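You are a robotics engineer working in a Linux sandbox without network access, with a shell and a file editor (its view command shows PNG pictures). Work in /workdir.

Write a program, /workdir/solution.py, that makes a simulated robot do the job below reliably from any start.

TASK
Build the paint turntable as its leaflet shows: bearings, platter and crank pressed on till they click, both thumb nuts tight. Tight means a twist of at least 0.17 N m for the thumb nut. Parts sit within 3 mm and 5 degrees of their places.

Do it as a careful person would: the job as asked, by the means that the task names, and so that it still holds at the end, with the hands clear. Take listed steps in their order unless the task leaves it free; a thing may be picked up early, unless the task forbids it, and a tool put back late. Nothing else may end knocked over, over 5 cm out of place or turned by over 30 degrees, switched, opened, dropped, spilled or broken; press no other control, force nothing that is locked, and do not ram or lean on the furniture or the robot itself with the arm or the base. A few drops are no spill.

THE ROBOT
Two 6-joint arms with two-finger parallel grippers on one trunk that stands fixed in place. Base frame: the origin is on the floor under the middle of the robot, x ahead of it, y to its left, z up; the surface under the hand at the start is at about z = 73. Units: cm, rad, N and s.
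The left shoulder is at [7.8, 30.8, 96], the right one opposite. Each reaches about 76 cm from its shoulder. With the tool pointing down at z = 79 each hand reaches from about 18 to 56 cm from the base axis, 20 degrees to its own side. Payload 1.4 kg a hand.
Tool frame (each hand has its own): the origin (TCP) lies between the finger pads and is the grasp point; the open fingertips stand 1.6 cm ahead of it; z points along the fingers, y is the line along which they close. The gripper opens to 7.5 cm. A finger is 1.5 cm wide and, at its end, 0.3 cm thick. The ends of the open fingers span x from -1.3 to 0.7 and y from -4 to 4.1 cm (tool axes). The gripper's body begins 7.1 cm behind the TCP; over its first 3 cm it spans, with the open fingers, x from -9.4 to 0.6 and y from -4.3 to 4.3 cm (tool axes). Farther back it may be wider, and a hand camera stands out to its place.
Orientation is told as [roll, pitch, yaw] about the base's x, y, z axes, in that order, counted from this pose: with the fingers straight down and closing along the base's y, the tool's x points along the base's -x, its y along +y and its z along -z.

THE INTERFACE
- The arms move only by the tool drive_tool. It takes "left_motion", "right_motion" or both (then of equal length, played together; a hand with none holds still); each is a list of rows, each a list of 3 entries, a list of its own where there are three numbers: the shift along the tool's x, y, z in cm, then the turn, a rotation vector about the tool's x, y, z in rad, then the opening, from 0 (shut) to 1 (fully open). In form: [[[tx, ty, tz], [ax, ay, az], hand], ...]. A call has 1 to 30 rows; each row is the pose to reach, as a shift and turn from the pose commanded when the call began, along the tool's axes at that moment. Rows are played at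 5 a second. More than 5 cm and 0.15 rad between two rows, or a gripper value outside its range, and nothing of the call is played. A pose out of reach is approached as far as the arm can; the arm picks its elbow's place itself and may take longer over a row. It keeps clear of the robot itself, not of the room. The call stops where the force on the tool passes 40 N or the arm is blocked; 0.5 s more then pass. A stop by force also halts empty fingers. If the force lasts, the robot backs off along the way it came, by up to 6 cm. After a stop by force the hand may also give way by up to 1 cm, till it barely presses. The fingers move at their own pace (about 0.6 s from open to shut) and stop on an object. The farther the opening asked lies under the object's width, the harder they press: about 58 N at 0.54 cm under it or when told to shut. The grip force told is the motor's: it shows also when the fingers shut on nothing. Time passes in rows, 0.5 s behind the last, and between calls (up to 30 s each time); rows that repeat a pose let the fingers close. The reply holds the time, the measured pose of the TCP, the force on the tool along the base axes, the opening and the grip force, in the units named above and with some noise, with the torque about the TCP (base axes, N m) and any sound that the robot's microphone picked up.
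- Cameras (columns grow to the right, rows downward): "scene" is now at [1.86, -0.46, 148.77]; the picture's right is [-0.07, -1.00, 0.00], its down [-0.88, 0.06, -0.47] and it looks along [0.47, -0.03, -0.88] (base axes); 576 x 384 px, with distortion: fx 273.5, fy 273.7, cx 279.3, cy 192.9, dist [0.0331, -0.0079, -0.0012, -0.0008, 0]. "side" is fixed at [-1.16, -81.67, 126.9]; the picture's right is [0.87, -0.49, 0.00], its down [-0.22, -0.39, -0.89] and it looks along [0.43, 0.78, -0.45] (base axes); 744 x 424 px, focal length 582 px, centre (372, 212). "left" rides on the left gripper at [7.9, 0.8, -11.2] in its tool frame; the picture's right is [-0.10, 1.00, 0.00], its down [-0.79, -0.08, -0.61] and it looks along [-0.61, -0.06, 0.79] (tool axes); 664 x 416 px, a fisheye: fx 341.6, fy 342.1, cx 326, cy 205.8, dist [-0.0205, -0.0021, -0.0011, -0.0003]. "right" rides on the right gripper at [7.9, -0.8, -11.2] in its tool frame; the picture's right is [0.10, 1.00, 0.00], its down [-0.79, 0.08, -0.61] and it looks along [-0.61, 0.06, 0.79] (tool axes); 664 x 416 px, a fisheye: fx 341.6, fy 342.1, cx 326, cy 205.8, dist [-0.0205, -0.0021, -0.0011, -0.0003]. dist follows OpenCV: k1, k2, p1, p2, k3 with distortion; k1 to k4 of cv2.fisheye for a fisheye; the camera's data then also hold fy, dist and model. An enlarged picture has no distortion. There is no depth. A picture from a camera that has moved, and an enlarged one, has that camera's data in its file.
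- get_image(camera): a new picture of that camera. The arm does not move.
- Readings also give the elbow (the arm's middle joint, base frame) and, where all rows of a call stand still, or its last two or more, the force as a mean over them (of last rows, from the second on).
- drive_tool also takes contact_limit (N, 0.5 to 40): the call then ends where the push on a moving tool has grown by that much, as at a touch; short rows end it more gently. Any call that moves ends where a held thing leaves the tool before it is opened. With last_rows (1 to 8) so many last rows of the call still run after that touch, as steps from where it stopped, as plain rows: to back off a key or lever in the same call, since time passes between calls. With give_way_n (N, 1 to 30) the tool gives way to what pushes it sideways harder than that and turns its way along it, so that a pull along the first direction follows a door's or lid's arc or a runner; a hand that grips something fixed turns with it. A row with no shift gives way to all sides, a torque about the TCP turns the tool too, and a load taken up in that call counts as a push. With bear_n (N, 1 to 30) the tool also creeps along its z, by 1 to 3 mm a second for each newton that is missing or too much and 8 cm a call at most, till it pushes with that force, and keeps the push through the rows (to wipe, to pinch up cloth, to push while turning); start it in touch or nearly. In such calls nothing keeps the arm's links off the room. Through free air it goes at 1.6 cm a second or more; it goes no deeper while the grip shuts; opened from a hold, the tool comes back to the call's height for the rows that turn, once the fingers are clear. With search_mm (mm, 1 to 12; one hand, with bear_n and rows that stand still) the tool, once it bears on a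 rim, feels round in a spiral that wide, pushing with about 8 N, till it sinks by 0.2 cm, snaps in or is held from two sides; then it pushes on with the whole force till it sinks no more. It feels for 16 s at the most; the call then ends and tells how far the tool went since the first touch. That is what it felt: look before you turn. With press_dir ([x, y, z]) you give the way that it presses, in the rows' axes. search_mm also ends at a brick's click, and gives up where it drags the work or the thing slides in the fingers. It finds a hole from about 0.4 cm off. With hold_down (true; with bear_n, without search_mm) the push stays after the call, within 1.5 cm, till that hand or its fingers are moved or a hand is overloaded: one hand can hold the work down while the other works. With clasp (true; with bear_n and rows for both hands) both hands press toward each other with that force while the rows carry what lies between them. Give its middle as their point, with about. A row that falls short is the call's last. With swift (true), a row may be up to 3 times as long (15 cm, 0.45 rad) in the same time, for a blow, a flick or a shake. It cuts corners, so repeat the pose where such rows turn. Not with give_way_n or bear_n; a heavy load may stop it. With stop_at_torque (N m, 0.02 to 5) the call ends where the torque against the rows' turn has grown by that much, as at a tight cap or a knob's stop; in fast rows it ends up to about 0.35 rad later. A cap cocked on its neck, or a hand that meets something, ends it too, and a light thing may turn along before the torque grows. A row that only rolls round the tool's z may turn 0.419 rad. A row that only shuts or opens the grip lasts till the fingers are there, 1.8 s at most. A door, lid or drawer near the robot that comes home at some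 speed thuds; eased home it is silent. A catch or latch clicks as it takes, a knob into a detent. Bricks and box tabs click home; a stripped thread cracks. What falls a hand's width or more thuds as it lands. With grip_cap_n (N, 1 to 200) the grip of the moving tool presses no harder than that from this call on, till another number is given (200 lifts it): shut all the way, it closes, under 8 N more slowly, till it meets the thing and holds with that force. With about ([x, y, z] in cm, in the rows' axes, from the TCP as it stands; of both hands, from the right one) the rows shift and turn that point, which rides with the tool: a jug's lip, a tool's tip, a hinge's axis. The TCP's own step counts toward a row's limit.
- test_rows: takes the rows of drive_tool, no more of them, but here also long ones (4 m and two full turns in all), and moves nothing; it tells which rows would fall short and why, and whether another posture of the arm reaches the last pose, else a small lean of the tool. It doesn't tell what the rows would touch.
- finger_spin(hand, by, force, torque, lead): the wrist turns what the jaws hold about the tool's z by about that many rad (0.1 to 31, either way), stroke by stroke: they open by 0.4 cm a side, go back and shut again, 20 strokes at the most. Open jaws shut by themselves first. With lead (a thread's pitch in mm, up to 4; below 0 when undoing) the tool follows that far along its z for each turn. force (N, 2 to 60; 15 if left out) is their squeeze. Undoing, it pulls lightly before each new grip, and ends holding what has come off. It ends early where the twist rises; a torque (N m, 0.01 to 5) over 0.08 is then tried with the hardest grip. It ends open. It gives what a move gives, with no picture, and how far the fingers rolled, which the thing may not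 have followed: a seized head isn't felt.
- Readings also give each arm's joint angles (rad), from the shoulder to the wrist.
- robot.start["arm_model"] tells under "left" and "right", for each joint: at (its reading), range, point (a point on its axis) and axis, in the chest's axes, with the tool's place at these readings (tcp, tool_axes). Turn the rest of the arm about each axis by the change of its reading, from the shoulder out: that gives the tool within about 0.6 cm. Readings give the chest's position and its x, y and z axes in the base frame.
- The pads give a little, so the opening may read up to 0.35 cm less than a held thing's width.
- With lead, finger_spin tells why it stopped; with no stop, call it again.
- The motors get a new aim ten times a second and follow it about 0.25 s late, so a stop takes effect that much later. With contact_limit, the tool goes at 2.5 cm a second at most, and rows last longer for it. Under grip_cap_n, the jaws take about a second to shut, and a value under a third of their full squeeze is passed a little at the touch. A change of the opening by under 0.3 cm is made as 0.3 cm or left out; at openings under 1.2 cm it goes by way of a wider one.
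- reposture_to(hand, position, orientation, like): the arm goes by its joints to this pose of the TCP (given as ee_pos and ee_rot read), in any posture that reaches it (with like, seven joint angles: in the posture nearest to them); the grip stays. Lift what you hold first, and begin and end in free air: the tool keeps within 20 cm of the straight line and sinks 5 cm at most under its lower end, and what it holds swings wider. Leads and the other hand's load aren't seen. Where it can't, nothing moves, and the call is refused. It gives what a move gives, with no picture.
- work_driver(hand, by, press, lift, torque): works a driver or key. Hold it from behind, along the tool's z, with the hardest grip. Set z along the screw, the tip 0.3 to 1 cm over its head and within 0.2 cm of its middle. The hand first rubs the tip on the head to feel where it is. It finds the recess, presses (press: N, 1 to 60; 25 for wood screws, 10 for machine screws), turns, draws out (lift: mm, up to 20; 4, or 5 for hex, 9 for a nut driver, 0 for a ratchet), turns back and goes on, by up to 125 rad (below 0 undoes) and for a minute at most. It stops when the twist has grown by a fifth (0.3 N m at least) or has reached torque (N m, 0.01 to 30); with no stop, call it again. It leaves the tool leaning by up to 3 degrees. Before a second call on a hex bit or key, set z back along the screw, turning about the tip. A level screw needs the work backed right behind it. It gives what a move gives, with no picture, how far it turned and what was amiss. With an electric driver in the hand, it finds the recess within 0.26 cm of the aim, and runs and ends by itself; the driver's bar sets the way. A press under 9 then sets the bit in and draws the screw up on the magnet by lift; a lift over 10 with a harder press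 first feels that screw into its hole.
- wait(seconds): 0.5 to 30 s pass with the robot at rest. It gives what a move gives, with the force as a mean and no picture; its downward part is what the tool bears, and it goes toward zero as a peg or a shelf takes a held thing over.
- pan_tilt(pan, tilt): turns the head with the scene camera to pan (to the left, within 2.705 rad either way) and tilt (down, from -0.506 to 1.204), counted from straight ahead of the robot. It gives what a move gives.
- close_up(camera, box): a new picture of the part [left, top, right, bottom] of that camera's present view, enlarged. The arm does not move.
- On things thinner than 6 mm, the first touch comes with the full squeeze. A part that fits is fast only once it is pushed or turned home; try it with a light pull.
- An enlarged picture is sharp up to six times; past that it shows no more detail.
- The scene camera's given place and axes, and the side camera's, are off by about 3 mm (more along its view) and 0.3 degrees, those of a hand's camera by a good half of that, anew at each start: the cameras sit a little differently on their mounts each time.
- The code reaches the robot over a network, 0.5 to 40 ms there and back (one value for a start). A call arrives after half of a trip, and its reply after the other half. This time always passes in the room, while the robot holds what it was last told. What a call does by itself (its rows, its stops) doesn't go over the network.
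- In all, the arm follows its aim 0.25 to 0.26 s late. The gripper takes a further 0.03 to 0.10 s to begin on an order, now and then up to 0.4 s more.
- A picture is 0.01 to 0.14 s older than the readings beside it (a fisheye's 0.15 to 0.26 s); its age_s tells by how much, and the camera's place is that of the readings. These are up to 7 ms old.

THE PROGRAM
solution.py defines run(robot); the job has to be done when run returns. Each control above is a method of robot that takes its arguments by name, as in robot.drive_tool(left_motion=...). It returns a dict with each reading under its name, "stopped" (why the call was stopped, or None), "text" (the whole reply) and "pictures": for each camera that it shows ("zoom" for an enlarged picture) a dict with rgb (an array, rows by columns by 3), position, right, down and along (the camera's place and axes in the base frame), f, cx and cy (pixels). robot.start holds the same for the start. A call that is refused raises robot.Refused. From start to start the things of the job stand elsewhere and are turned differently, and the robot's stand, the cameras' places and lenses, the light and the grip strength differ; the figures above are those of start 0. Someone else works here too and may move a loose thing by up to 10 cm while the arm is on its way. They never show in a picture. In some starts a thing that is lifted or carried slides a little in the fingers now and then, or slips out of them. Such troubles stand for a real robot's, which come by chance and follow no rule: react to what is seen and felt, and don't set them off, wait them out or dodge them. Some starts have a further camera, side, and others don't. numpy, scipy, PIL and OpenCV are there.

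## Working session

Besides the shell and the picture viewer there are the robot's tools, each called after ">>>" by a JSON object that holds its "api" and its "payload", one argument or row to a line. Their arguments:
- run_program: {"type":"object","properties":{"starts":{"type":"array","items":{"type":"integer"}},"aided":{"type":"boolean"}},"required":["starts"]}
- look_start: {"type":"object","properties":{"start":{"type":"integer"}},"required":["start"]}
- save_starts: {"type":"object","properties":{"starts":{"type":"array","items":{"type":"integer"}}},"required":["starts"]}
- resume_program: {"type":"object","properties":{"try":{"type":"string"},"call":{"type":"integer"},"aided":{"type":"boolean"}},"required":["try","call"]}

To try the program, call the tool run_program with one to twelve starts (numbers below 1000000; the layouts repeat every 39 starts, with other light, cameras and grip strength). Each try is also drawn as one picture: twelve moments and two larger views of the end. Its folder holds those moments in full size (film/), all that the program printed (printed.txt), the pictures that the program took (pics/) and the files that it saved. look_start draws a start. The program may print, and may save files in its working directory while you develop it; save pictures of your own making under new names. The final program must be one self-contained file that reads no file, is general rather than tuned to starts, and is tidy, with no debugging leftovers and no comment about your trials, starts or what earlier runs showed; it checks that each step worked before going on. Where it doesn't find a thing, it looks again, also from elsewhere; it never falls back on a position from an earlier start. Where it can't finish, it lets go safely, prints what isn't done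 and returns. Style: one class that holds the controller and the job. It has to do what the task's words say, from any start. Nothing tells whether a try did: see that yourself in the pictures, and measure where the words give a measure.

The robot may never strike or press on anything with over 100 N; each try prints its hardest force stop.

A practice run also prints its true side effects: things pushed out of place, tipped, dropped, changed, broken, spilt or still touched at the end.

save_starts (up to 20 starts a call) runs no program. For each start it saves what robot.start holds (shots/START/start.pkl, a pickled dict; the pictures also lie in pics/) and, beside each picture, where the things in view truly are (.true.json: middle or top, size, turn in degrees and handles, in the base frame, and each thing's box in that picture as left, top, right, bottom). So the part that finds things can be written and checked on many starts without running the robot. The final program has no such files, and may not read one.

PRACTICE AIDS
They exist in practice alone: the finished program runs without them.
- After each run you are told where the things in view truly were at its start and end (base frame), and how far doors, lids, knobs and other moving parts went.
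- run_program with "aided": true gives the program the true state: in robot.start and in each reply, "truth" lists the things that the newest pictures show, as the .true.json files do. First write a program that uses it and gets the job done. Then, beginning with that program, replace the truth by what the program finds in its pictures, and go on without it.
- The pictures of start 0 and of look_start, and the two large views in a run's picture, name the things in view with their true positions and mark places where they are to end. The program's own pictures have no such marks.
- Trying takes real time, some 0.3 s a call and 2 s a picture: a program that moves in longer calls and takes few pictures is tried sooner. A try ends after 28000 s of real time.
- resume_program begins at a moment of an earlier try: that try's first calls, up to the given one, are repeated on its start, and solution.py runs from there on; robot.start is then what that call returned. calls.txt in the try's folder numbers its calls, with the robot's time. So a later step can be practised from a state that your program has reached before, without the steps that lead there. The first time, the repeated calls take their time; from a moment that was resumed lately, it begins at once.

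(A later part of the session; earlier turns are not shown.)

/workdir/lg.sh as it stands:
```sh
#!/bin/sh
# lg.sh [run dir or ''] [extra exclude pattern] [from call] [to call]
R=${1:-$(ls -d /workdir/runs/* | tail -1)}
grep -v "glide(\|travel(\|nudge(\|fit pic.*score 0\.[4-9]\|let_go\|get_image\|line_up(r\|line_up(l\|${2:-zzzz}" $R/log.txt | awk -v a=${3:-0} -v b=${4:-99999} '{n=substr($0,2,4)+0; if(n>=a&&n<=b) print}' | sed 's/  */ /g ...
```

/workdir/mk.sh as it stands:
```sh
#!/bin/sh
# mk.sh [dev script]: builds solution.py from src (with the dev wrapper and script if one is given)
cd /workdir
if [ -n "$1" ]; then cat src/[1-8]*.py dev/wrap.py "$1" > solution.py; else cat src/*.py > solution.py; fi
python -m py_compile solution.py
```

>>> {"api": "run_program", "payload": {
  "starts": [109,2,13,26,35,25,69,65,44,93,99,138]
}}

```text
start 109: the program ran to its end; ended at 1618 s after 1102 calls; force stops 0; side effects: none; picture: runs/052_start109/film.png
truly, at the start (base frame, cm): turntable base middle [48.5, -4.3, 75.8], turned -90.0 degrees; blue gear middle [63.7, -28.6, 75.3], turned -76.0 degrees; yellow gear middle [58.0, -20.7, 74.7], turned 98.0 degrees; green gear middle [43.3, -21.8, 75.3], turned 71.0 degrees; spacer sleeve middle [49.4, 15.2, 74.0], turned -123.0 degrees; spacer sleeve middle [31.0, 10.1, 74.0], turned 71.0 degrees; clear cover middle [37.0, -4.3, 74.6], turned -90.0 degrees; ball bearing middle [35.8, 11.9, 73.4], turned -44.0 degrees; ball bearing middle [54.6, 0.9, 73.4], turned -165.0 degrees; ball bearing middle [41.6, 15.9, 73.4], turned 136.0 degrees; thumb nut middle [52.2, 10.6, 73.7], turned -104.0 degrees; thumb nut middle [56.5, -6.6, 73.7], turned -94.0 degrees; white platter middle [60.2,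 16.8, 74.0], turned 172.0 degrees; red crank middle [42.8, -2.4, 73.9], turned 106.0 degrees; blue pipe middle [41.5, -33.5, 78.1], turned 90.0 degrees; white pipe middle [46.5, -33.5, 78.1], turned 90.0 degrees
truly, at the end (base frame, cm): turntable base middle [48.5, -4.2, 75.8], turned -89.0 degrees; blue gear middle [48.4, 0.1, 76.5], turned -50.0 degrees; yellow gear middle [48.5, -4.6, 75.8], turned 125.0 degrees; green gear middle [48.5, -7.9, 76.5], turned 0.0 degrees; spacer sleeve middle [48.7, -13.6, 75.6], turned 150.0 degrees; spacer sleeve middle [48.4, 5.3, 75.6], turned 169.0 degrees; clear cover middle [48.5, -4.2, 77.0], turned -89.0 degrees; ball bearing middle [48.4, 0.1, 74.5], turned 156.0 degrees; ball bearing middle [48.5, -8.0, 74.5], turned 174.0 degrees; ball bearing middle [48.5, -4.6, 74.5], turned -132.0 degrees; thumb nut middle [48.3, 5.3, 78.1], turned 28.0 degrees; thumb nut middle [48.6, -13.6, 78.1], turned -117.0 degrees; white platter middle [48.4, 0.1, 78.7], turned 135.0 degrees; red crank middle [48.0, -6.8, 79.1], turned 116.0 degrees; orange valve middle [38.0, -57.8, 76.2], turned -110.0 degrees; blue valve middle [38.2, -50.6, 76.2], turned -145.0 degrees
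[1102] The turntable is built.

start 2: the program ran to its end; ended at 1709 s after 1188 calls; force stops 0; side effects: none; picture: runs/052_start2/film.png
truly, at the start (base frame, cm): turntable base middle [50.3, -0.2, 75.8], turned -115.0 degrees; blue gear middle [62.0, -4.0, 76.0], turned -90.0 degrees; yellow gear middle [62.0, 3.5, 75.3], turned -70.0 degrees; green gear middle [41.7, 16.9, 75.3], turned -82.0 degrees; spacer sleeve middle [37.4, 10.6, 74.0], turned -32.0 degrees; spacer sleeve middle [51.4, -23.5, 74.0], turned -152.0 degrees; clear cover middle [37.0, -4.2, 74.6], turned -90.0 degrees; ball bearing middle [53.8, 17.7, 73.4], turned 63.0 degrees; ball bearing middle [32.0, -1.7, 73.4], turned -35.0 degrees; ball bearing middle [32.5, 12.6, 73.4], turned -131.0 degrees; thumb nut middle [32.2, -15.8, 73.7], turned -161.0 degrees; thumb nut middle [49.0, -16.8, 73.7], turned 152.0 degrees; white platter middle [67.6, 15.0, 74.0], turned 96.0 degrees; red crank middle [38.0, -20.1, 73.9], turned 92.0 degrees; blue valve middle [38.2, -50.6, 76.2], turned -145.0 degrees; stop cap middle [39.5, -44.0, 74.5], turned 90.0 degrees
truly, at the end (base frame, cm): turntable base middle [50.0, -0.1, 75.8], turned -117.0 degrees; blue gear middle [52.0, 3.7, 76.5], turned -115.0 degrees; yellow gear middle [49.9, -0.4, 75.8], turned -71.0 degrees; green gear middle [48.3, -3.4, 76.5], turned -72.0 degrees; spacer sleeve middle [54.3, 8.3, 75.6], turned 61.0 degrees; spacer sleeve middle [45.7, -8.5, 75.6], turned -113.0 degrees; clear cover middle [50.0, -0.1, 77.0], turned -117.0 degrees; ball bearing middle [52.0, 3.7, 74.5], turned 47.0 degrees; ball bearing middle [48.3, -3.5, 74.5], turned 116.0 degrees; ball bearing middle [49.9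, -0.4, 74.5], turned -18.0 degrees; thumb nut middle [54.3, 8.3, 78.1], turned 133.0 degrees; thumb nut middle [45.7, -8.5, 78.1], turned 156.0 degrees; white platter middle [52.0, 3.7, 78.7], turned 70.0 degrees; red crank middle [47.9, -2.2, 79.1], turned 106.0 degrees; orange valve middle [38.1, -57.8, 76.2], turned -110.0 degrees; blue valve middle [38.2, -50.6, 76.2], turned -145.0 degrees
[1188] The turntable is built.

start 13: the program ran to its end; ended at 1541 s after 1052 calls; force stops 0; side effects: none; picture: runs/052_start13/film.png
truly, at the start (base frame, cm): turntable base middle [34.3, -4.9, 75.8], turned -87.0 degrees; blue gear middle [38.9, 18.5, 75.3], turned -164.0 degrees; yellow gear middle [44.0, 0.5, 74.7], turned 175.0 degrees; green gear middle [35.0, 10.8, 75.3], turned -124.0 degrees; spacer sleeve middle [41.9, -17.1, 74.0], turned -71.0 degrees; spacer sleeve middle [44.4, -21.4, 74.0], turned 53.0 degrees; clear cover middle [27.0, -9.3, 74.6], turned -90.0 degrees; ball bearing middle [55.9, 9.0, 73.4], turned -161.0 degrees; ball bearing middle [23.9, 8.9, 73.4], turned -151.0 degrees; ball bearing middle [46.1, 11.3, 73.4], turned -173.0 degrees; thumb nut middle [42.8, -30.1, 73.7], turned -22.0 degrees; thumb nut middle [34.1, -23.4, 73.7], turned -62.0 degrees; white platter middle [53.5, 15.9, 74.0], turned 167.0 degrees; red crank middle [47.2, -8.7, 73.9], turned -114.0 degrees; blue pipe middle [31.5, -38.5, 78.1], turned 90.0 degrees; white pipe middle [36.5, -38.5, 78.1], turned 90.0 degrees
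truly, at the end (base frame, cm): turntable base middle [33.8, -4.9, 75.8], turned -90.0 degrees; blue gear middle [33.9, -0.7, 76.5], turned 157.0 degrees; yellow gear middle [33.8, -5.3, 75.8], turned 133.0 degrees; green gear middle [33.9, -8.8, 76.5], turned -107.0 degrees; spacer sleeve middle [33.9, 4.6, 75.6], turned -62.0 degrees; spacer sleeve middle [33.8, -14.4, 75.6], turned 41.0 degrees; clear cover middle [33.9, -4.9, 77.0], turned -90.0 degrees; ball bearing middle [33.9, -8.7, 74.5], turned 173.0 degrees; ball bearing middle [33.8, -5.3, 74.5], turned 124.0 degrees; ball bearing middle [33.8, -0.7, 74.5], turned -160.0 degrees; thumb nut middle [33.8, 4.5, 78.1], turned -95.0 degrees; thumb nut middle [33.9, -14.4, 78.1], turned -74.0 degrees; white platter middle [33.9, -0.7, 78.7], turned 150.0 degrees; red crank middle [34.9, -9.6, 79.1], turned -42.0 degrees; blue valve middle [28.2, -55.6, 76.2], turned -145.0 degrees; orange valve middle [28.0, -62.8, 76.2], turned -110.0 degrees
[195] Setback: the bearing is not where it was.
[1052] The turntable is built.

start 26: the program ran to its end; ended at 1598 s after 1100 calls; force stops 0; side effects: none; picture: runs/052_start26/film.png
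truly, at the start (base frame, cm): turntable base middle [37.0, -0.3, 75.8], turned 89.0 degrees; blue gear middle [40.6, -20.2, 75.3], turned 177.0 degrees; yellow gear middle [50.1, 16.8, 74.7], turned -168.0 degrees; green gear middle [38.2, -27.0, 75.3], turned -79.0 degrees; spacer sleeve middle [20.5, 21.7, 74.0], turned -171.0 degrees; spacer sleeve middle [35.0, 20.8, 74.0], turned 83.0 degrees; clear cover middle [27.0, -4.3, 74.6], turned -90.0 degrees; ball bearing middle [37.4, 15.9, 73.4], turned 156.0 degrees; ball bearing middle [44.3, 3.0, 73.4], turned 13.0 degrees; ball bearing middle [49.2, 9.0, 73.4], turned -126.0 degrees; thumb nut middle [20.8, -15.7, 73.7], turned -67.0 degrees; thumb nut middle [33.0, -18.0, 73.7], turned -67.0 degrees; white platter middle [27.3, 12.2, 74.0], turned 22.0 degrees; red crank middle [53.9, -23.3, 73.9], turned -176.0 degrees; blue pipe middle [31.5, -33.5, 78.1], turned 90.0 degrees; white pipe middle [36.5, -33.5, 78.1], turned 90.0 degrees
truly, at the end (base frame, cm): turntable base middle [37.0, -0.3, 75.8], turned 89.0 degrees; blue gear middle [36.9, -4.5, 76.5], turned 157.0 degrees; yellow gear middle [37.0, 0.1, 75.8], turned 171.0 degrees; green gear middle [37.1, 3.5, 76.5], turned -121.0 degrees; spacer sleeve middle [37.1, 9.2, 75.6], turned 154.0 degrees; spacer sleeve middle [36.9, -9.7, 75.6], turned -81.0 degrees; clear cover middle [37.0, -0.3, 77.0], turned 89.0 degrees; ball bearing middle [37.0, -4.5, 74.5], turned 166.0 degrees; ball bearing middle [37.0, 0.1, 74.5], turned -19.0 degrees; ball bearing middle [37.1, 3.5, 74.5], turned -169.0 degrees; thumb nut middle [37.2, 9.1, 78.1], turned 135.0 degrees; thumb nut middle [36.9, -9.7, 78.1], turned -82.0 degrees; white platter middle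 [36.9, -4.5, 78.7], turned 36.0 degrees; red crank middle [37.7, 2.4, 79.1], turned -61.0 degrees; orange valve middle [28.0, -57.8, 76.2], turned -110.0 degrees; blue valve middle [28.2, -50.6, 76.2], turned -145.0 degrees
[1100] The turntable is built.

start 35: the program ran to its end; ended at 1554 s after 1070 calls; force stops 0; side effects: none; picture: runs/052_start35/film.png
truly, at the start (base frame, cm): turntable base middle [49.2, -17.8, 75.8], turned 115.0 degrees; blue gear middle [62.0, -14.0, 76.0], turned -90.0 degrees; yellow gear middle [46.9, 5.1, 74.7], turned -171.0 degrees; green gear middle [62.6, -34.8, 75.3], turned 179.0 degrees; spacer sleeve middle [39.5, 0.7, 74.0], turned 0.0 degrees; spacer sleeve middle [59.0, 9.8, 74.0], turned -62.0 degrees; clear cover middle [37.0, -14.3, 74.6], turned -90.0 degrees; ball bearing middle [32.4, -4.4, 73.4], turned 172.0 degrees; ball bearing middle [44.0, -2.3, 73.4], turned -22.0 degrees; ball bearing middle [63.3, 3.0, 73.4], turned 7.0 degrees; thumb nut middle [66.2, -26.7, 73.7], turned 72.0 degrees; thumb nut middle [53.8, -1.8, 73.7], turned 98.0 degrees; white platter middle [34.4, 9.1, 74.0], turned -18.0 degrees; red crank middle [56.3, -35.4, 73.9], turned -47.0 degrees; blue pipe middle [41.5, -43.5, 78.1], turned 90.0 degrees; white pipe middle [46.5, -43.5, 78.1], turned 90.0 degrees
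truly, at the end (base frame, cm): turntable base middle [49.3, -17.7, 75.8], turned 113.0 degrees; blue gear middle [51.0, -21.6, 76.5], turned -102.0 degrees; yellow gear middle [49.2, -17.3, 75.8], turned -160.0 degrees; green gear middle [47.9, -14.1, 76.5], turned -124.0 degrees; spacer sleeve middle [53.1, -26.4, 75.6], turned 140.0 degrees; spacer sleeve middle [45.7, -8.9, 75.6], turned -55.0 degrees; clear cover middle [49.4, -17.6, 77.0], turned 113.0 degrees; ball bearing middle [47.9, -14.1, 74.5], turned 110.0 degrees; ball bearing middle [51.0, -21.6, 74.5], turned -28.0 degrees; ball bearing middle [49.2, -17.3, 74.5], turned 2.0 degrees; thumb nut middle [45.7, -8.9, 78.1], turned 72.0 degrees; thumb nut middle [53.0, -26.4, 78.1], turned 64.0 degrees; white platter middle [51.0, -21.6, 78.7], turned -42.0 degrees; red crank middle [49.2, -14.2, 79.1], turned -3.0 degrees; blue valve middle [38.2, -60.6, 76.2], turned -145.0 degrees; stop cap middle [39.5, -54.0, 74.5], turned 90.0 degrees
[834] Setback: the platter is not where it was.
[1070] The turntable is built.

start 25: the program ran to its end; ended at 1784 s after 1219 calls; force stops 0; side effects: none; picture: runs/052_start25/film.png
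truly, at the start (base frame, cm): turntable base middle [40.3, -9.6, 75.8], turned -79.0 degrees; blue gear middle [57.0, -9.0, 76.0], turned -90.0 degrees; yellow gear middle [52.6, 0.3, 74.7], turned 30.0 degrees; green gear middle [31.3, -31.4, 75.3], turned 168.0 degrees; spacer sleeve middle [40.6, 4.6, 74.0], turned -75.0 degrees; spacer sleeve middle [59.0, 10.9, 74.0], turned -5.0 degrees; clear cover middle [32.0, -9.3, 74.6], turned -90.0 degrees; ball bearing middle [50.3, -5.8, 73.4], turned -158.0 degrees; ball bearing middle [29.9, 6.1, 73.4], turned 149.0 degrees; ball bearing middle [37.2, 13.4, 73.4], turned 65.0 degrees; thumb nut middle [46.0, -27.3, 73.7], turned -169.0 degrees; thumb nut middle [26.8, -7.2, 73.7], turned 153.0 degrees; white platter middle [48.5, 15.4, 74.0], turned 134.0 degrees; red crank middle [43.2, -33.3, 73.9], turned -180.0 degrees; blue pipe middle [36.5, -38.5, 78.1], turned 90.0 degrees; white pipe middle [41.5, -38.5, 78.1], turned 90.0 degrees
truly, at the end (base frame, cm): turntable base middle [40.8, -9.5, 75.8], turned -79.0 degrees; blue gear middle [40.1, -5.3, 76.5], turned -110.0 degrees; yellow gear middle [40.9, -9.9, 75.8], turned -125.0 degrees; green gear middle [41.6, -13.3, 76.5], turned -179.0 degrees; spacer sleeve middle [39.1, -0.2, 75.6], turned -95.0 degrees; spacer sleeve middle [42.7, -18.8, 75.6], turned -8.0 degrees; clear cover middle [40.9, -9.6, 77.0], turned -79.0 degrees; ball bearing middle [40.9, -9.9, 74.5], turned -79.0 degrees; ball bearing middle [40.1, -5.3, 74.5], turned 62.0 degrees; ball bearing middle [41.6, -13.3, 74.5], turned 47.0 degrees; thumb nut middle [39.1, -0.2, 78.1], turned -80.0 degrees; thumb nut middle [42.6, -18.8, 78.1], turned 108.0 degrees; white platter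 middle [40.1, -5.3, 78.7], turned 126.0 degrees; red crank middle [42.9, -13.2, 79.1], turned 2.0 degrees; blue valve middle [33.2, -55.6, 76.2], turned -145.0 degrees; orange valve middle [33.0, -62.8, 76.2], turned -110.0 degrees
[465] Setback: the right arm stopped: stopped in row 6 (right hand): the held thing left the tool; the commanded pose is now the measured one.
[555] Setback: the right arm stopped: stopped in row 7 (right hand): the held thing left the tool; the commanded pose is now the measured one.
[1219] The turntable is built.

start 69: the program ran to its end; ended at 1466 s after 903 calls; force stops 0; side effects: none; picture: runs/052_start69/film.png
truly, at the start (base frame, cm): turntable base middle [43.1, -7.9, 75.8], turned -95.0 degrees; blue gear middle [44.6, 13.6, 75.3], turned -163.0 degrees; yellow gear middle [52.6, -8.1, 74.6], turned -174.0 degrees; green gear middle [50.8, -26.5, 75.3], turned 145.0 degrees; spacer sleeve middle [27.2, -9.9, 74.0], turned 113.0 degrees; spacer sleeve middle [33.7, 11.7, 74.0], turned -161.0 degrees; clear cover middle [32.0, -4.3, 74.6], turned -90.0 degrees; ball bearing middle [50.8, 2.5, 73.4], turned 78.0 degrees; ball bearing middle [27.5, 5.8, 73.4], turned 7.0 degrees; ball bearing middle [35.3, 18.5, 73.4], turned 153.0 degrees; thumb nut middle [44.3, -27.5, 73.7], turned 143.0 degrees; thumb nut middle [52.7, -19.8, 73.7], turned -49.0 degrees; white platter middle [55.9, 13.0, 74.0], turned 40.0 degrees; red crank middle [60.6, -19.3, 73.9], turned 123.0 degrees; blue valve middle [33.2, -50.6, 76.2], turned -145.0 degrees; orange valve middle [33.0, -57.8, 76.2], turned -110.0 degrees
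truly, at the end (base frame, cm): turntable base middle [43.0, -7.9, 75.8], turned -95.0 degrees; blue gear middle [43.3, -3.6, 76.5], turned 2.0 degrees; yellow gear middle [42.9, -8.2, 75.8], turned 108.0 degrees; green gear middle [42.7, -11.7, 76.5], turned -165.0 degrees; spacer sleeve middle [42.1, -17.3, 75.6], turned -9.0 degrees; spacer sleeve middle [43.8, 1.5, 75.6], turned -99.0 degrees; clear cover middle [42.9, -7.9, 77.0], turned -95.0 degrees; ball bearing middle [42.6, -11.7, 74.5], turned 84.0 degrees; ball bearing middle [43.3, -3.6, 74.5], turned -127.0 degrees; ball bearing middle [42.9, -8.3, 74.5], turned -19.0 degrees; thumb nut middle [43.8, 1.5, 78.1], turned -145.0 degrees; thumb nut middle [42.2, -17.3, 78.1], turned 19.0 degrees; white platter middle [43.3, -3.6, 78.7], turned -5.0 degrees; red crank middle [43.9, -11.4, 79.1], turned 15.0 degrees; orange valve middle [33.0, -57.8, 76.2], turned -110.0 degrees; blue valve middle [33.2, -50.6, 76.2], turned -145.0 degrees
[903] The turntable is built.

start 65: the program ran to its end; ended at 1484 s after 997 calls; force stops 0; side effects: none; picture: runs/052_start65/film.png
truly, at the start (base frame, cm): turntable base middle [37.0, -0.3, 75.8], turned 89.0 degrees; blue gear middle [40.6, -20.2, 75.3], turned 177.0 degrees; yellow gear middle [50.1, 16.8, 74.7], turned -168.0 degrees; green gear middle [38.2, -27.0, 75.3], turned -79.0 degrees; spacer sleeve middle [20.5, 21.7, 74.0], turned -171.0 degrees; spacer sleeve middle [35.0, 20.8, 74.0], turned 83.0 degrees; clear cover middle [27.0, -4.3, 74.6], turned -90.0 degrees; ball bearing middle [37.4, 15.9, 73.4], turned 156.0 degrees; ball bearing middle [44.3, 3.0, 73.4], turned 13.0 degrees; ball bearing middle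 [49.2, 9.0, 73.4], turned -126.0 degrees; thumb nut middle [20.8, -15.7, 73.7], turned -67.0 degrees; thumb nut middle [33.0, -18.0, 73.7], turned -67.0 degrees; white platter middle [27.3, 12.2, 74.0], turned 22.0 degrees; red crank middle [53.9, -23.3, 73.9], turned -176.0 degrees; blue pipe middle [31.5, -33.5, 78.1], turned 90.0 degrees; white pipe middle [36.5, -33.5, 78.1], turned 90.0 degrees
truly, at the end (base frame, cm): turntable base middle [37.0, -0.3, 75.8], turned 89.0 degrees; blue gear middle [37.0, -4.5, 76.5], turned 172.0 degrees; yellow gear middle [37.0, 0.1, 75.8], turned 119.0 degrees; green gear middle [37.0, 3.6, 76.5], turned -124.0 degrees; spacer sleeve middle [37.1, 9.2, 75.6], turned 148.0 degrees; spacer sleeve middle [36.9, -9.7, 75.6], turned -97.0 degrees; clear cover middle [37.0, -0.2, 77.0], turned 89.0 degrees; ball bearing middle [36.9, -4.5, 74.5], turned -174.0 degrees; ball bearing middle [37.0, 0.1, 74.5], turned -17.0 degrees; ball bearing middle [37.1, 3.6, 74.5], turned -156.0 degrees; thumb nut middle [37.2, 9.2, 78.1], turned 139.0 degrees; thumb nut middle [36.9, -9.7, 78.1], turned -99.0 degrees; white platter middle [37.0, -4.5, 78.7], turned -7.0 degrees; red crank middle [35.7, 3.7, 79.1], turned 176.0 degrees; orange valve middle [28.0, -57.8, 76.2], turned -110.0 degrees; blue valve middle [28.2, -50.6, 76.2], turned -145.0 degrees
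[417] Setback: the sleeve does not sit at its place.
[997] The turntable is built.

start 44: the program ran to its end; ended at 1507 s after 1018 calls; force stops 0; side effects: none; picture: runs/052_start44/film.png
truly, at the start (base frame, cm): turntable base middle [47.1, -19.6, 75.8], turned 101.0 degrees; blue gear middle [62.0, -14.0, 76.0], turned -90.0 degrees; yellow gear middle [46.8, 3.2, 74.7], turned 74.0 degrees; green gear middle [64.7, -38.2, 75.3], turned -122.0 degrees; spacer sleeve middle [37.0, -0.5, 74.0], turned 147.0 degrees; spacer sleeve middle [52.6, 12.5, 74.0], turned -168.0 degrees; clear cover middle [37.0, -14.3, 74.6], turned -90.0 degrees; ball bearing middle [29.4, 5.0, 73.4], turned 124.0 degrees; ball bearing middle [58.1, -1.0, 73.4], turned -87.0 degrees; ball bearing middle [41.0, 5.5, 73.4], turned 174.0 degrees; thumb nut middle [34.5, -36.9, 73.7], turned 75.0 degrees; thumb nut middle [48.0, -2.8, 73.7], turned -77.0 degrees; white platter middle [65.6, -5.9, 74.1], turned -64.0 degrees; red crank middle [55.4, -35.7, 73.9], turned -167.0 degrees; blue pipe middle [41.5, -43.5, 78.1], turned 90.0 degrees; white pipe middle [46.5, -43.5, 78.1], turned 90.0 degrees
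truly, at the end (base frame, cm): turntable base middle [47.5, -19.5, 75.8], turned 101.0 degrees; blue gear middle [48.3, -23.7, 76.5], turned -95.0 degrees; yellow gear middle [47.4, -19.1, 75.8], turned 44.0 degrees; green gear middle [46.8, -15.8, 76.5], turned -144.0 degrees; spacer sleeve middle [49.2, -28.8, 75.6], turned 100.0 degrees; spacer sleeve middle [45.7, -10.2, 75.6], turned -170.0 degrees; clear cover middle [47.5, -19.5, 77.0], turned 101.0 degrees; ball bearing middle [48.3, -23.7, 74.5], turned 27.0 degrees; ball bearing middle [46.7, -15.8, 74.5], turned -98.0 degrees; ball bearing middle [47.4, -19.2, 74.5], turned 35.0 degrees; thumb nut middle [49.3, -28.8, 78.1], turned 180.0 degrees; thumb nut middle [45.7, -10.3, 78.1], turned 149.0 degrees; white platter middle [48.3, -23.7, 78.7], turned -37.0 degrees; red crank middle [48.0, -16.4, 79.1], turned -26.0 degrees; blue valve middle [38.2, -60.6, 76.2], turned -145.0 degrees; stop cap middle [39.5, -54.0, 74.5], turned 90.0 degrees
[818] Setback: the platter is not where it was.
[834] Setback: the platter is not where it was.
[1018] The turntable is built.

start 93: the program ran to its end; ended at 1544 s after 1042 calls; force stops 0; side effects: none; picture: runs/052_start93/film.png
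truly, at the start (base frame, cm): turntable base middle [35.6, -5.2, 75.8], turned -84.0 degrees; blue gear middle [47.4, 2.3, 75.3], turned 46.0 degrees; yellow gear middle [44.1, 13.0, 74.7], turned 17.0 degrees; green gear middle [27.5, -24.0, 75.3], turned -36.0 degrees; spacer sleeve middle [46.2, -4.0, 74.0], turned 154.0 degrees; spacer sleeve middle [27.7, 14.4, 74.0], turned 161.0 degrees; clear cover middle [27.0, -4.3, 74.6], turned -90.0 degrees; ball bearing middle [36.9, 17.6, 73.4], turned -2.0 degrees; ball bearing middle [55.8, 21.6, 73.4], turned -166.0 degrees; ball bearing middle [28.4, 9.8, 73.4], turned -85.0 degrees; thumb nut middle [47.4, -21.1, 73.7], turned -156.0 degrees; thumb nut middle [33.3, -20.0, 73.7], turned -72.0 degrees; white platter middle [54.3, 14.4, 74.0], turned -15.0 degrees; red crank middle [51.2, -27.7, 73.9], turned 152.0 degrees; white pipe middle [36.5, -33.5, 78.1], turned 90.0 degrees; blue pipe middle [31.5, -33.5, 78.1], turned 90.0 degrees
truly, at the end (base frame, cm): turntable base middle [35.2, -5.3, 75.8], turned -84.0 degrees; blue gear middle [34.8, -1.1, 76.5], turned -7.0 degrees; yellow gear middle [35.3, -5.7, 75.8], turned -14.0 degrees; green gear middle [35.6, -9.1, 76.5], turned -69.0 degrees; spacer sleeve middle [36.2, -14.7, 75.6], turned -129.0 degrees; spacer sleeve middle [34.3, 4.1, 75.6], turned -128.0 degrees; clear cover middle [35.2, -5.3, 77.0], turned -84.0 degrees; ball bearing middle [35.3, -5.7, 74.5], turned 23.0 degrees; ball bearing middle [35.6, -9.1, 74.5], turned -171.0 degrees; ball bearing middle [34.8, -1.1, 74.5], turned -178.0 degrees; thumb nut middle [34.2, 4.1, 78.1], turned -116.0 degrees; thumb nut middle [36.2, -14.7, 78.1], turned -137.0 degrees; white platter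 middle [34.8, -1.1, 78.7], turned -7.0 degrees; red crank middle [42.2, -29.3, 74.5], turned -145.0 degrees; orange valve middle [28.0, -57.8, 76.2], turned -110.0 degrees; blue valve middle [28.2, -50.6, 76.2], turned -145.0 degrees
[886] Setback: the right arm stopped: stopped in row 10 (right hand): the held thing left the tool; the commanded pose is now the measured one.
[907] Setback: something is in the fingers' way.
[928] Setback: something is in the fingers' way.
[950] Setback: something is in the fingers' way.
[972] Setback: something is in the fingers' way.
[984] Setback: the crank is out of reach.
[991] Setback: the crank is out of reach.
[998] Setback: the crank is out of reach.
[1011] Setback: the crank is out of reach.
[1038] Setback: no crank is in sight.
[1042] Not done: crank.

start 99: the program ran to its end; ended at 1462 s after 951 calls; force stops 0; side effects: none; picture: runs/052_start99/film.png
truly, at the start (base frame, cm): turntable base middle [46.6, -5.8, 75.8], turned -107.0 degrees; blue gear middle [62.1, -35.5, 75.3], turned 152.0 degrees; yellow gear middle [51.6, -31.6, 74.7], turned -174.0 degrees; green gear middle [34.1, 5.1, 74.3], turned 48.0 degrees; spacer sleeve middle [36.9, -18.7, 74.0], turned -80.0 degrees; spacer sleeve middle [42.8, -28.7, 74.0], turned -48.0 degrees; clear cover middle [32.0, -9.3, 74.6], turned -90.0 degrees; ball bearing middle [37.4, -1.1, 73.4], turned -146.0 degrees; ball bearing middle [26.6, 7.1, 73.4], turned 79.0 degrees; ball bearing middle [57.8, 6.0, 73.4], turned -113.0 degrees; thumb nut middle [49.6, -22.1, 73.7], turned 50.0 degrees; thumb nut middle [29.5, -25.8, 73.7], turned 25.0 degrees; white platter middle [57.7, 15.2, 74.0], turned 104.0 degrees; red crank middle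 [36.9, -31.5, 73.9], turned -155.0 degrees; blue pipe middle [36.5, -38.5, 78.1], turned 90.0 degrees; blue valve middle [33.2, -55.6, 76.2], turned -145.0 degrees
truly, at the end (base frame, cm): turntable base middle [46.4, -5.7, 75.8], turned -105.0 degrees; blue gear middle [47.5, -1.6, 76.5], turned 151.0 degrees; yellow gear middle [46.2, -6.1, 75.8], turned -128.0 degrees; green gear middle [45.4, -9.4, 76.5], turned 124.0 degrees; spacer sleeve middle [43.9, -14.8, 75.6], turned -86.0 degrees; spacer sleeve middle [48.9, 3.4, 75.6], turned 30.0 degrees; clear cover middle [46.3, -5.7, 77.0], turned -105.0 degrees; ball bearing middle [46.3, -6.0, 74.5], turned 158.0 degrees; ball bearing middle [47.5, -1.6, 74.5], turned 116.0 degrees; ball bearing middle [45.4, -9.4, 74.5], turned -151.0 degrees; thumb nut middle [48.9, 3.5, 78.1], turned -13.0 degrees; thumb nut middle [43.9, -14.8, 78.1], turned -8.0 degrees; white platter middle [47.5, -1.6, 78.7], turned 87.0 degrees; red crank middle [45.9, -8.2, 79.1], turned 65.0 degrees; blue valve middle [33.2, -55.6, 76.2], turned -145.0 degrees; orange valve middle [33.0, -62.8, 76.2], turned -110.0 degrees
[951] The turntable is built.

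start 138: the program ran to its end; ended at 1519 s after 974 calls; force stops 0; side effects: none; picture: runs/052_start138/film.png
truly, at the start (base frame, cm): turntable base middle [46.6, -5.8, 75.8], turned -107.0 degrees; blue gear middle [62.1, -35.5, 75.3], turned 152.0 degrees; yellow gear middle [51.6, -31.6, 74.7], turned -174.0 degrees; green gear middle [34.1, 5.1, 74.3], turned 48.0 degrees; spacer sleeve middle [36.9, -18.7, 74.0], turned -80.0 degrees; spacer sleeve middle [42.8, -28.7, 74.0], turned -48.0 degrees; clear cover middle [32.0, -9.3, 74.6], turned -90.0 degrees; ball bearing middle [37.4, -1.1, 73.4], turned -146.0 degrees; ball bearing middle [26.6, 7.1, 73.4], turned 79.0 degrees; ball bearing middle [57.8, 6.0, 73.4], turned -113.0 degrees; thumb nut middle [49.6, -22.1, 73.7], turned 50.0 degrees; thumb nut middle [29.5, -25.8, 73.7], turned 25.0 degrees; white platter middle [57.7, 15.2, 74.0], turned 104.0 degrees; red crank middle [36.9, -31.5, 73.9], turned -155.0 degrees; blue valve middle [33.2, -55.6, 76.2], turned -145.0 degrees; stop cap middle [34.5, -49.0, 74.5], turned 90.0 degrees
truly, at the end (base frame, cm): turntable base middle [46.2, -5.6, 75.8], turned -103.0 degrees; blue gear middle [47.2, -1.4, 76.5], turned 155.0 degrees; yellow gear middle [46.1, -5.9, 75.8], turned -128.0 degrees; green gear middle [45.4, -9.3, 76.5], turned 130.0 degrees; spacer sleeve middle [44.0, -14.8, 75.6], turned -115.0 degrees; spacer sleeve middle [48.4, 3.7, 75.6], turned 50.0 degrees; clear cover middle [46.3, -5.6, 77.0], turned -103.0 degrees; ball bearing middle [46.1, -5.9, 74.5], turned 160.0 degrees; ball bearing middle [47.2, -1.4, 74.5], turned 117.0 degrees; ball bearing middle [45.4, -9.3, 74.5], turned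 -148.0 degrees; thumb nut middle [48.4, 3.6, 78.1], turned 1.0 degrees; thumb nut middle [44.1, -14.8, 78.1], turned -5.0 degrees; white platter middle [47.2, -1.4, 78.7], turned 93.0 degrees; red crank middle [46.4, -10.3, 79.1], turned -45.0 degrees; blue valve middle [33.2, -55.6, 76.2], turned -145.0 degrees; orange valve middle [33.0, -62.8, 76.2], turned -110.0 degrees
[572] Setback: the left arm stopped: out of reach.
[974] The turntable is built.
```

```bash
cd /workdir && ./mk.sh; grep -h FORCED runs/052_start*/log.txt | awk '{print $NF}' | tr '\n' ' '; ./lg.sh runs/052_start93 zzz 868 1042 | cut -c1-150 | head -90
```

```text
False True False True False True True False False False False False [871 1282.6] CHECKPOINT 871
[871 1282.6] carry_out(crank)
[871 1282.6] fetch(crank)
[871 1282.6] set_aside([crank], crank)
[871 1282.6] pick(right crank c16.8 w3.0 o4.8 tilt8 at [52.17 -30.04 74.01] lean 91)
[879 1299.2] close_in(right, [50.49 -27.07 73.89], 0.50)
[881 1301.3] =close_in w 4.77 F [0.7, 0.8, -0.4] d(mm) [0.72 -0.41 0.94]
[885 1305.3] put_down(right, crank)
[885 1305.3] plan_put_down(right, crank) -> [42.54 -23.83 74.89] w 2.9 F [1.0, 0.5, -4.7]
[886 1319.7] > drive_tool stopped in row 10 (right hand): the held thing left the tool; the commanded pose is now the measured one stopped in row 10 (
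[886 1319.7] !! travel Setback the right arm stopped: stopped in row 10 (right hand): the held thing left the tool; the commanded pose is now the meas
[886 1319.7] PRINT Setback: the right arm stopped: stopped in row 10 (right hand): the held thing left the tool; the commanded pose is now the measure
[886 1319.7] free_hands()
[890 1324.9] > reposture_to None 
[890 1324.9] anchor(right) tcp [45.5 -26.29 83.59] w 0.0 F [-0.4, -0.2, -0.9]
[890 1324.9] survey([-0.12,1.12])
[892 1330.3] > pan_tilt None 
[898 1330.3] collect(ns, arr)
[898 1330.3] =collect missing 
[898 1330.3] =survey missing base [35.65 -5.46 74.6 ] -84.2
[898 1330.3] carry_out(crank)
[898 1330.3] fetch(crank)
[898 1330.3] set_aside([crank], crank)
[898 1330.3] pick(right crank c71.3 w4.5 o6.3 tilt26 at [43.55 -29.01 73.01] lean 1)
[907 1350.3] close_in(right, [42.47 -29.55 74.19], 0.50)
[907 1350.3] !! close_in Setback something is in the fingers' way w0 [(6.3, 6.45), (6.3, 6.45), (6.3, 6.45), (6.32, 6.45)]
[907 1350.3] PRINT Setback: something is in the fingers' way.
[907 1350.3] free_hands()
[911 1356.0] > reposture_to None 
[911 1356.0] anchor(right) tcp [42.35 -28.92 82.65] w 7.33 F [0.3, 0.3, -0.9]
[911 1356.0] survey([0.10,1.00])
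[914 1364.7] > pan_tilt None 
[920 1364.7] collect(ns, arr)
[920 1364.7] =collect missing 
[920 1364.7] =survey missing base [35.65 -5.46 74.6 ] -84.2
[920 1364.7] carry_out(crank)
[920 1364.7] fetch(crank)
[920 1364.7] set_aside([crank], crank)
[920 1364.7] pick(right crank c74.5 w4.5 o6.3 tilt46 at [43.52 -28.91 73.01] lean 1)
[928 1382.2] close_in(right, [42.41 -29.8 74.03], 0.50)
[928 1382.2] !! close_in Setback something is in the fingers' way w0 [(6.22, 6.45), (6.22, 6.45), (6.22, 6.45), (6.24, 6.45)]
[928 1382.2] PRINT Setback: something is in the fingers' way.
[928 1382.2] free_hands()
[932 1387.8] > reposture_to None 
[932 1387.8] anchor(right) tcp [42.98 -28.21 81.53] w 7.22 F [0.1, -0.5, 0.1]
[932 1387.8] survey([-0.30,1.00])
[934 1393.8] > pan_tilt None 
[940 1393.8] collect(ns, arr)
[940 1393.8] =collect missing 
[940 1393.8] =survey missing base [35.65 -5.46 74.6 ] -84.2
[940 1393.8] carry_out(crank)
[940 1393.8] fetch(crank)
[940 1393.8] set_aside([crank], crank)
[940 1393.8] pick(right crank c86.5 w4.5 o6.3 tilt25 at [43.71 -28.93 73.01] lean 1)
[950 1414.8] close_in(right, [42.65 -29.56 74.17], 0.50)
[950 1414.8] !! close_in Setback something is in the fingers' way w0 [(6.24, 6.45), (6.24, 6.45), (6.24, 6.45), (6.24, 6.45)]
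[950 1414.8] PRINT Setback: something is in the fingers' way.
[950 1414.8] free_hands()
[954 1420.6] > reposture_to None 
[954 1420.6] anchor(right) tcp [42.25 -28.78 82.29] w 7.25 F [-0.2, 0.5, -0.2]
[954 1420.6] survey([-0.12,0.96])
[957 1429.2] > pan_tilt None 
[963 1429.2] collect(ns, arr)
[963 1429.2] =collect missing 
[963 1429.2] =survey missing base [35.65 -5.46 74.6 ] -84.2
[963 1429.2] carry_out(crank)
[963 1429.2] fetch(crank)
[963 1429.2] set_aside([crank], crank)
[963 1429.2] pick(right crank c88.8 w4.5 o6.3 tilt46 at [43.7 -28.87 73.01] lean 1)
[972 1448.9] close_in(right, [42.53 -29.55 74.06], 0.50)
[972 1448.9] !! close_in Setback something is in the fingers' way w0 [(6.24, 6.45), (6.24, 6.45), (6.24, 6.45), (6.26, 6.45)]
[972 1448.9] PRINT Setback: something is in the fingers' way.
[972 1448.9] free_hands()
[976 1454.5] > reposture_to None 
[976 1454.5] anchor(right) tcp [42.72 -28.47 81.74] w 7.25 F [0.4, 0.1, -0.4]
[976 1454.5] survey([-0.12,1.04])
[978 1460.1] > pan_tilt None 
[984 1460.1] collect(ns, arr)
[984 1460.1] =collect missing 
[984 1460.1] =survey missing base [35.65 -5.46 74.6 ] -84.2
[984 1460.1] carry_out(crank)
[984 1460.1] fetch(crank)
[984 1460.1] set_aside([crank], crank)
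[984 1460.1] !! set_aside Setback the crank is out of reach w0 [(7.25, 6.45), (7.25, 6.45), (7.25, 6.45), (7.25, 6.45)]
[984 1460.1] PRINT Setback: the crank is out of reach.
[984 1460.1] free_hands()
[984 1460.1] survey([-0.12,1.12])
[985 1467.1] > pan_tilt None 
[991 1467.1] collect(ns, arr)
[991 1467.1] =collect missing 
```

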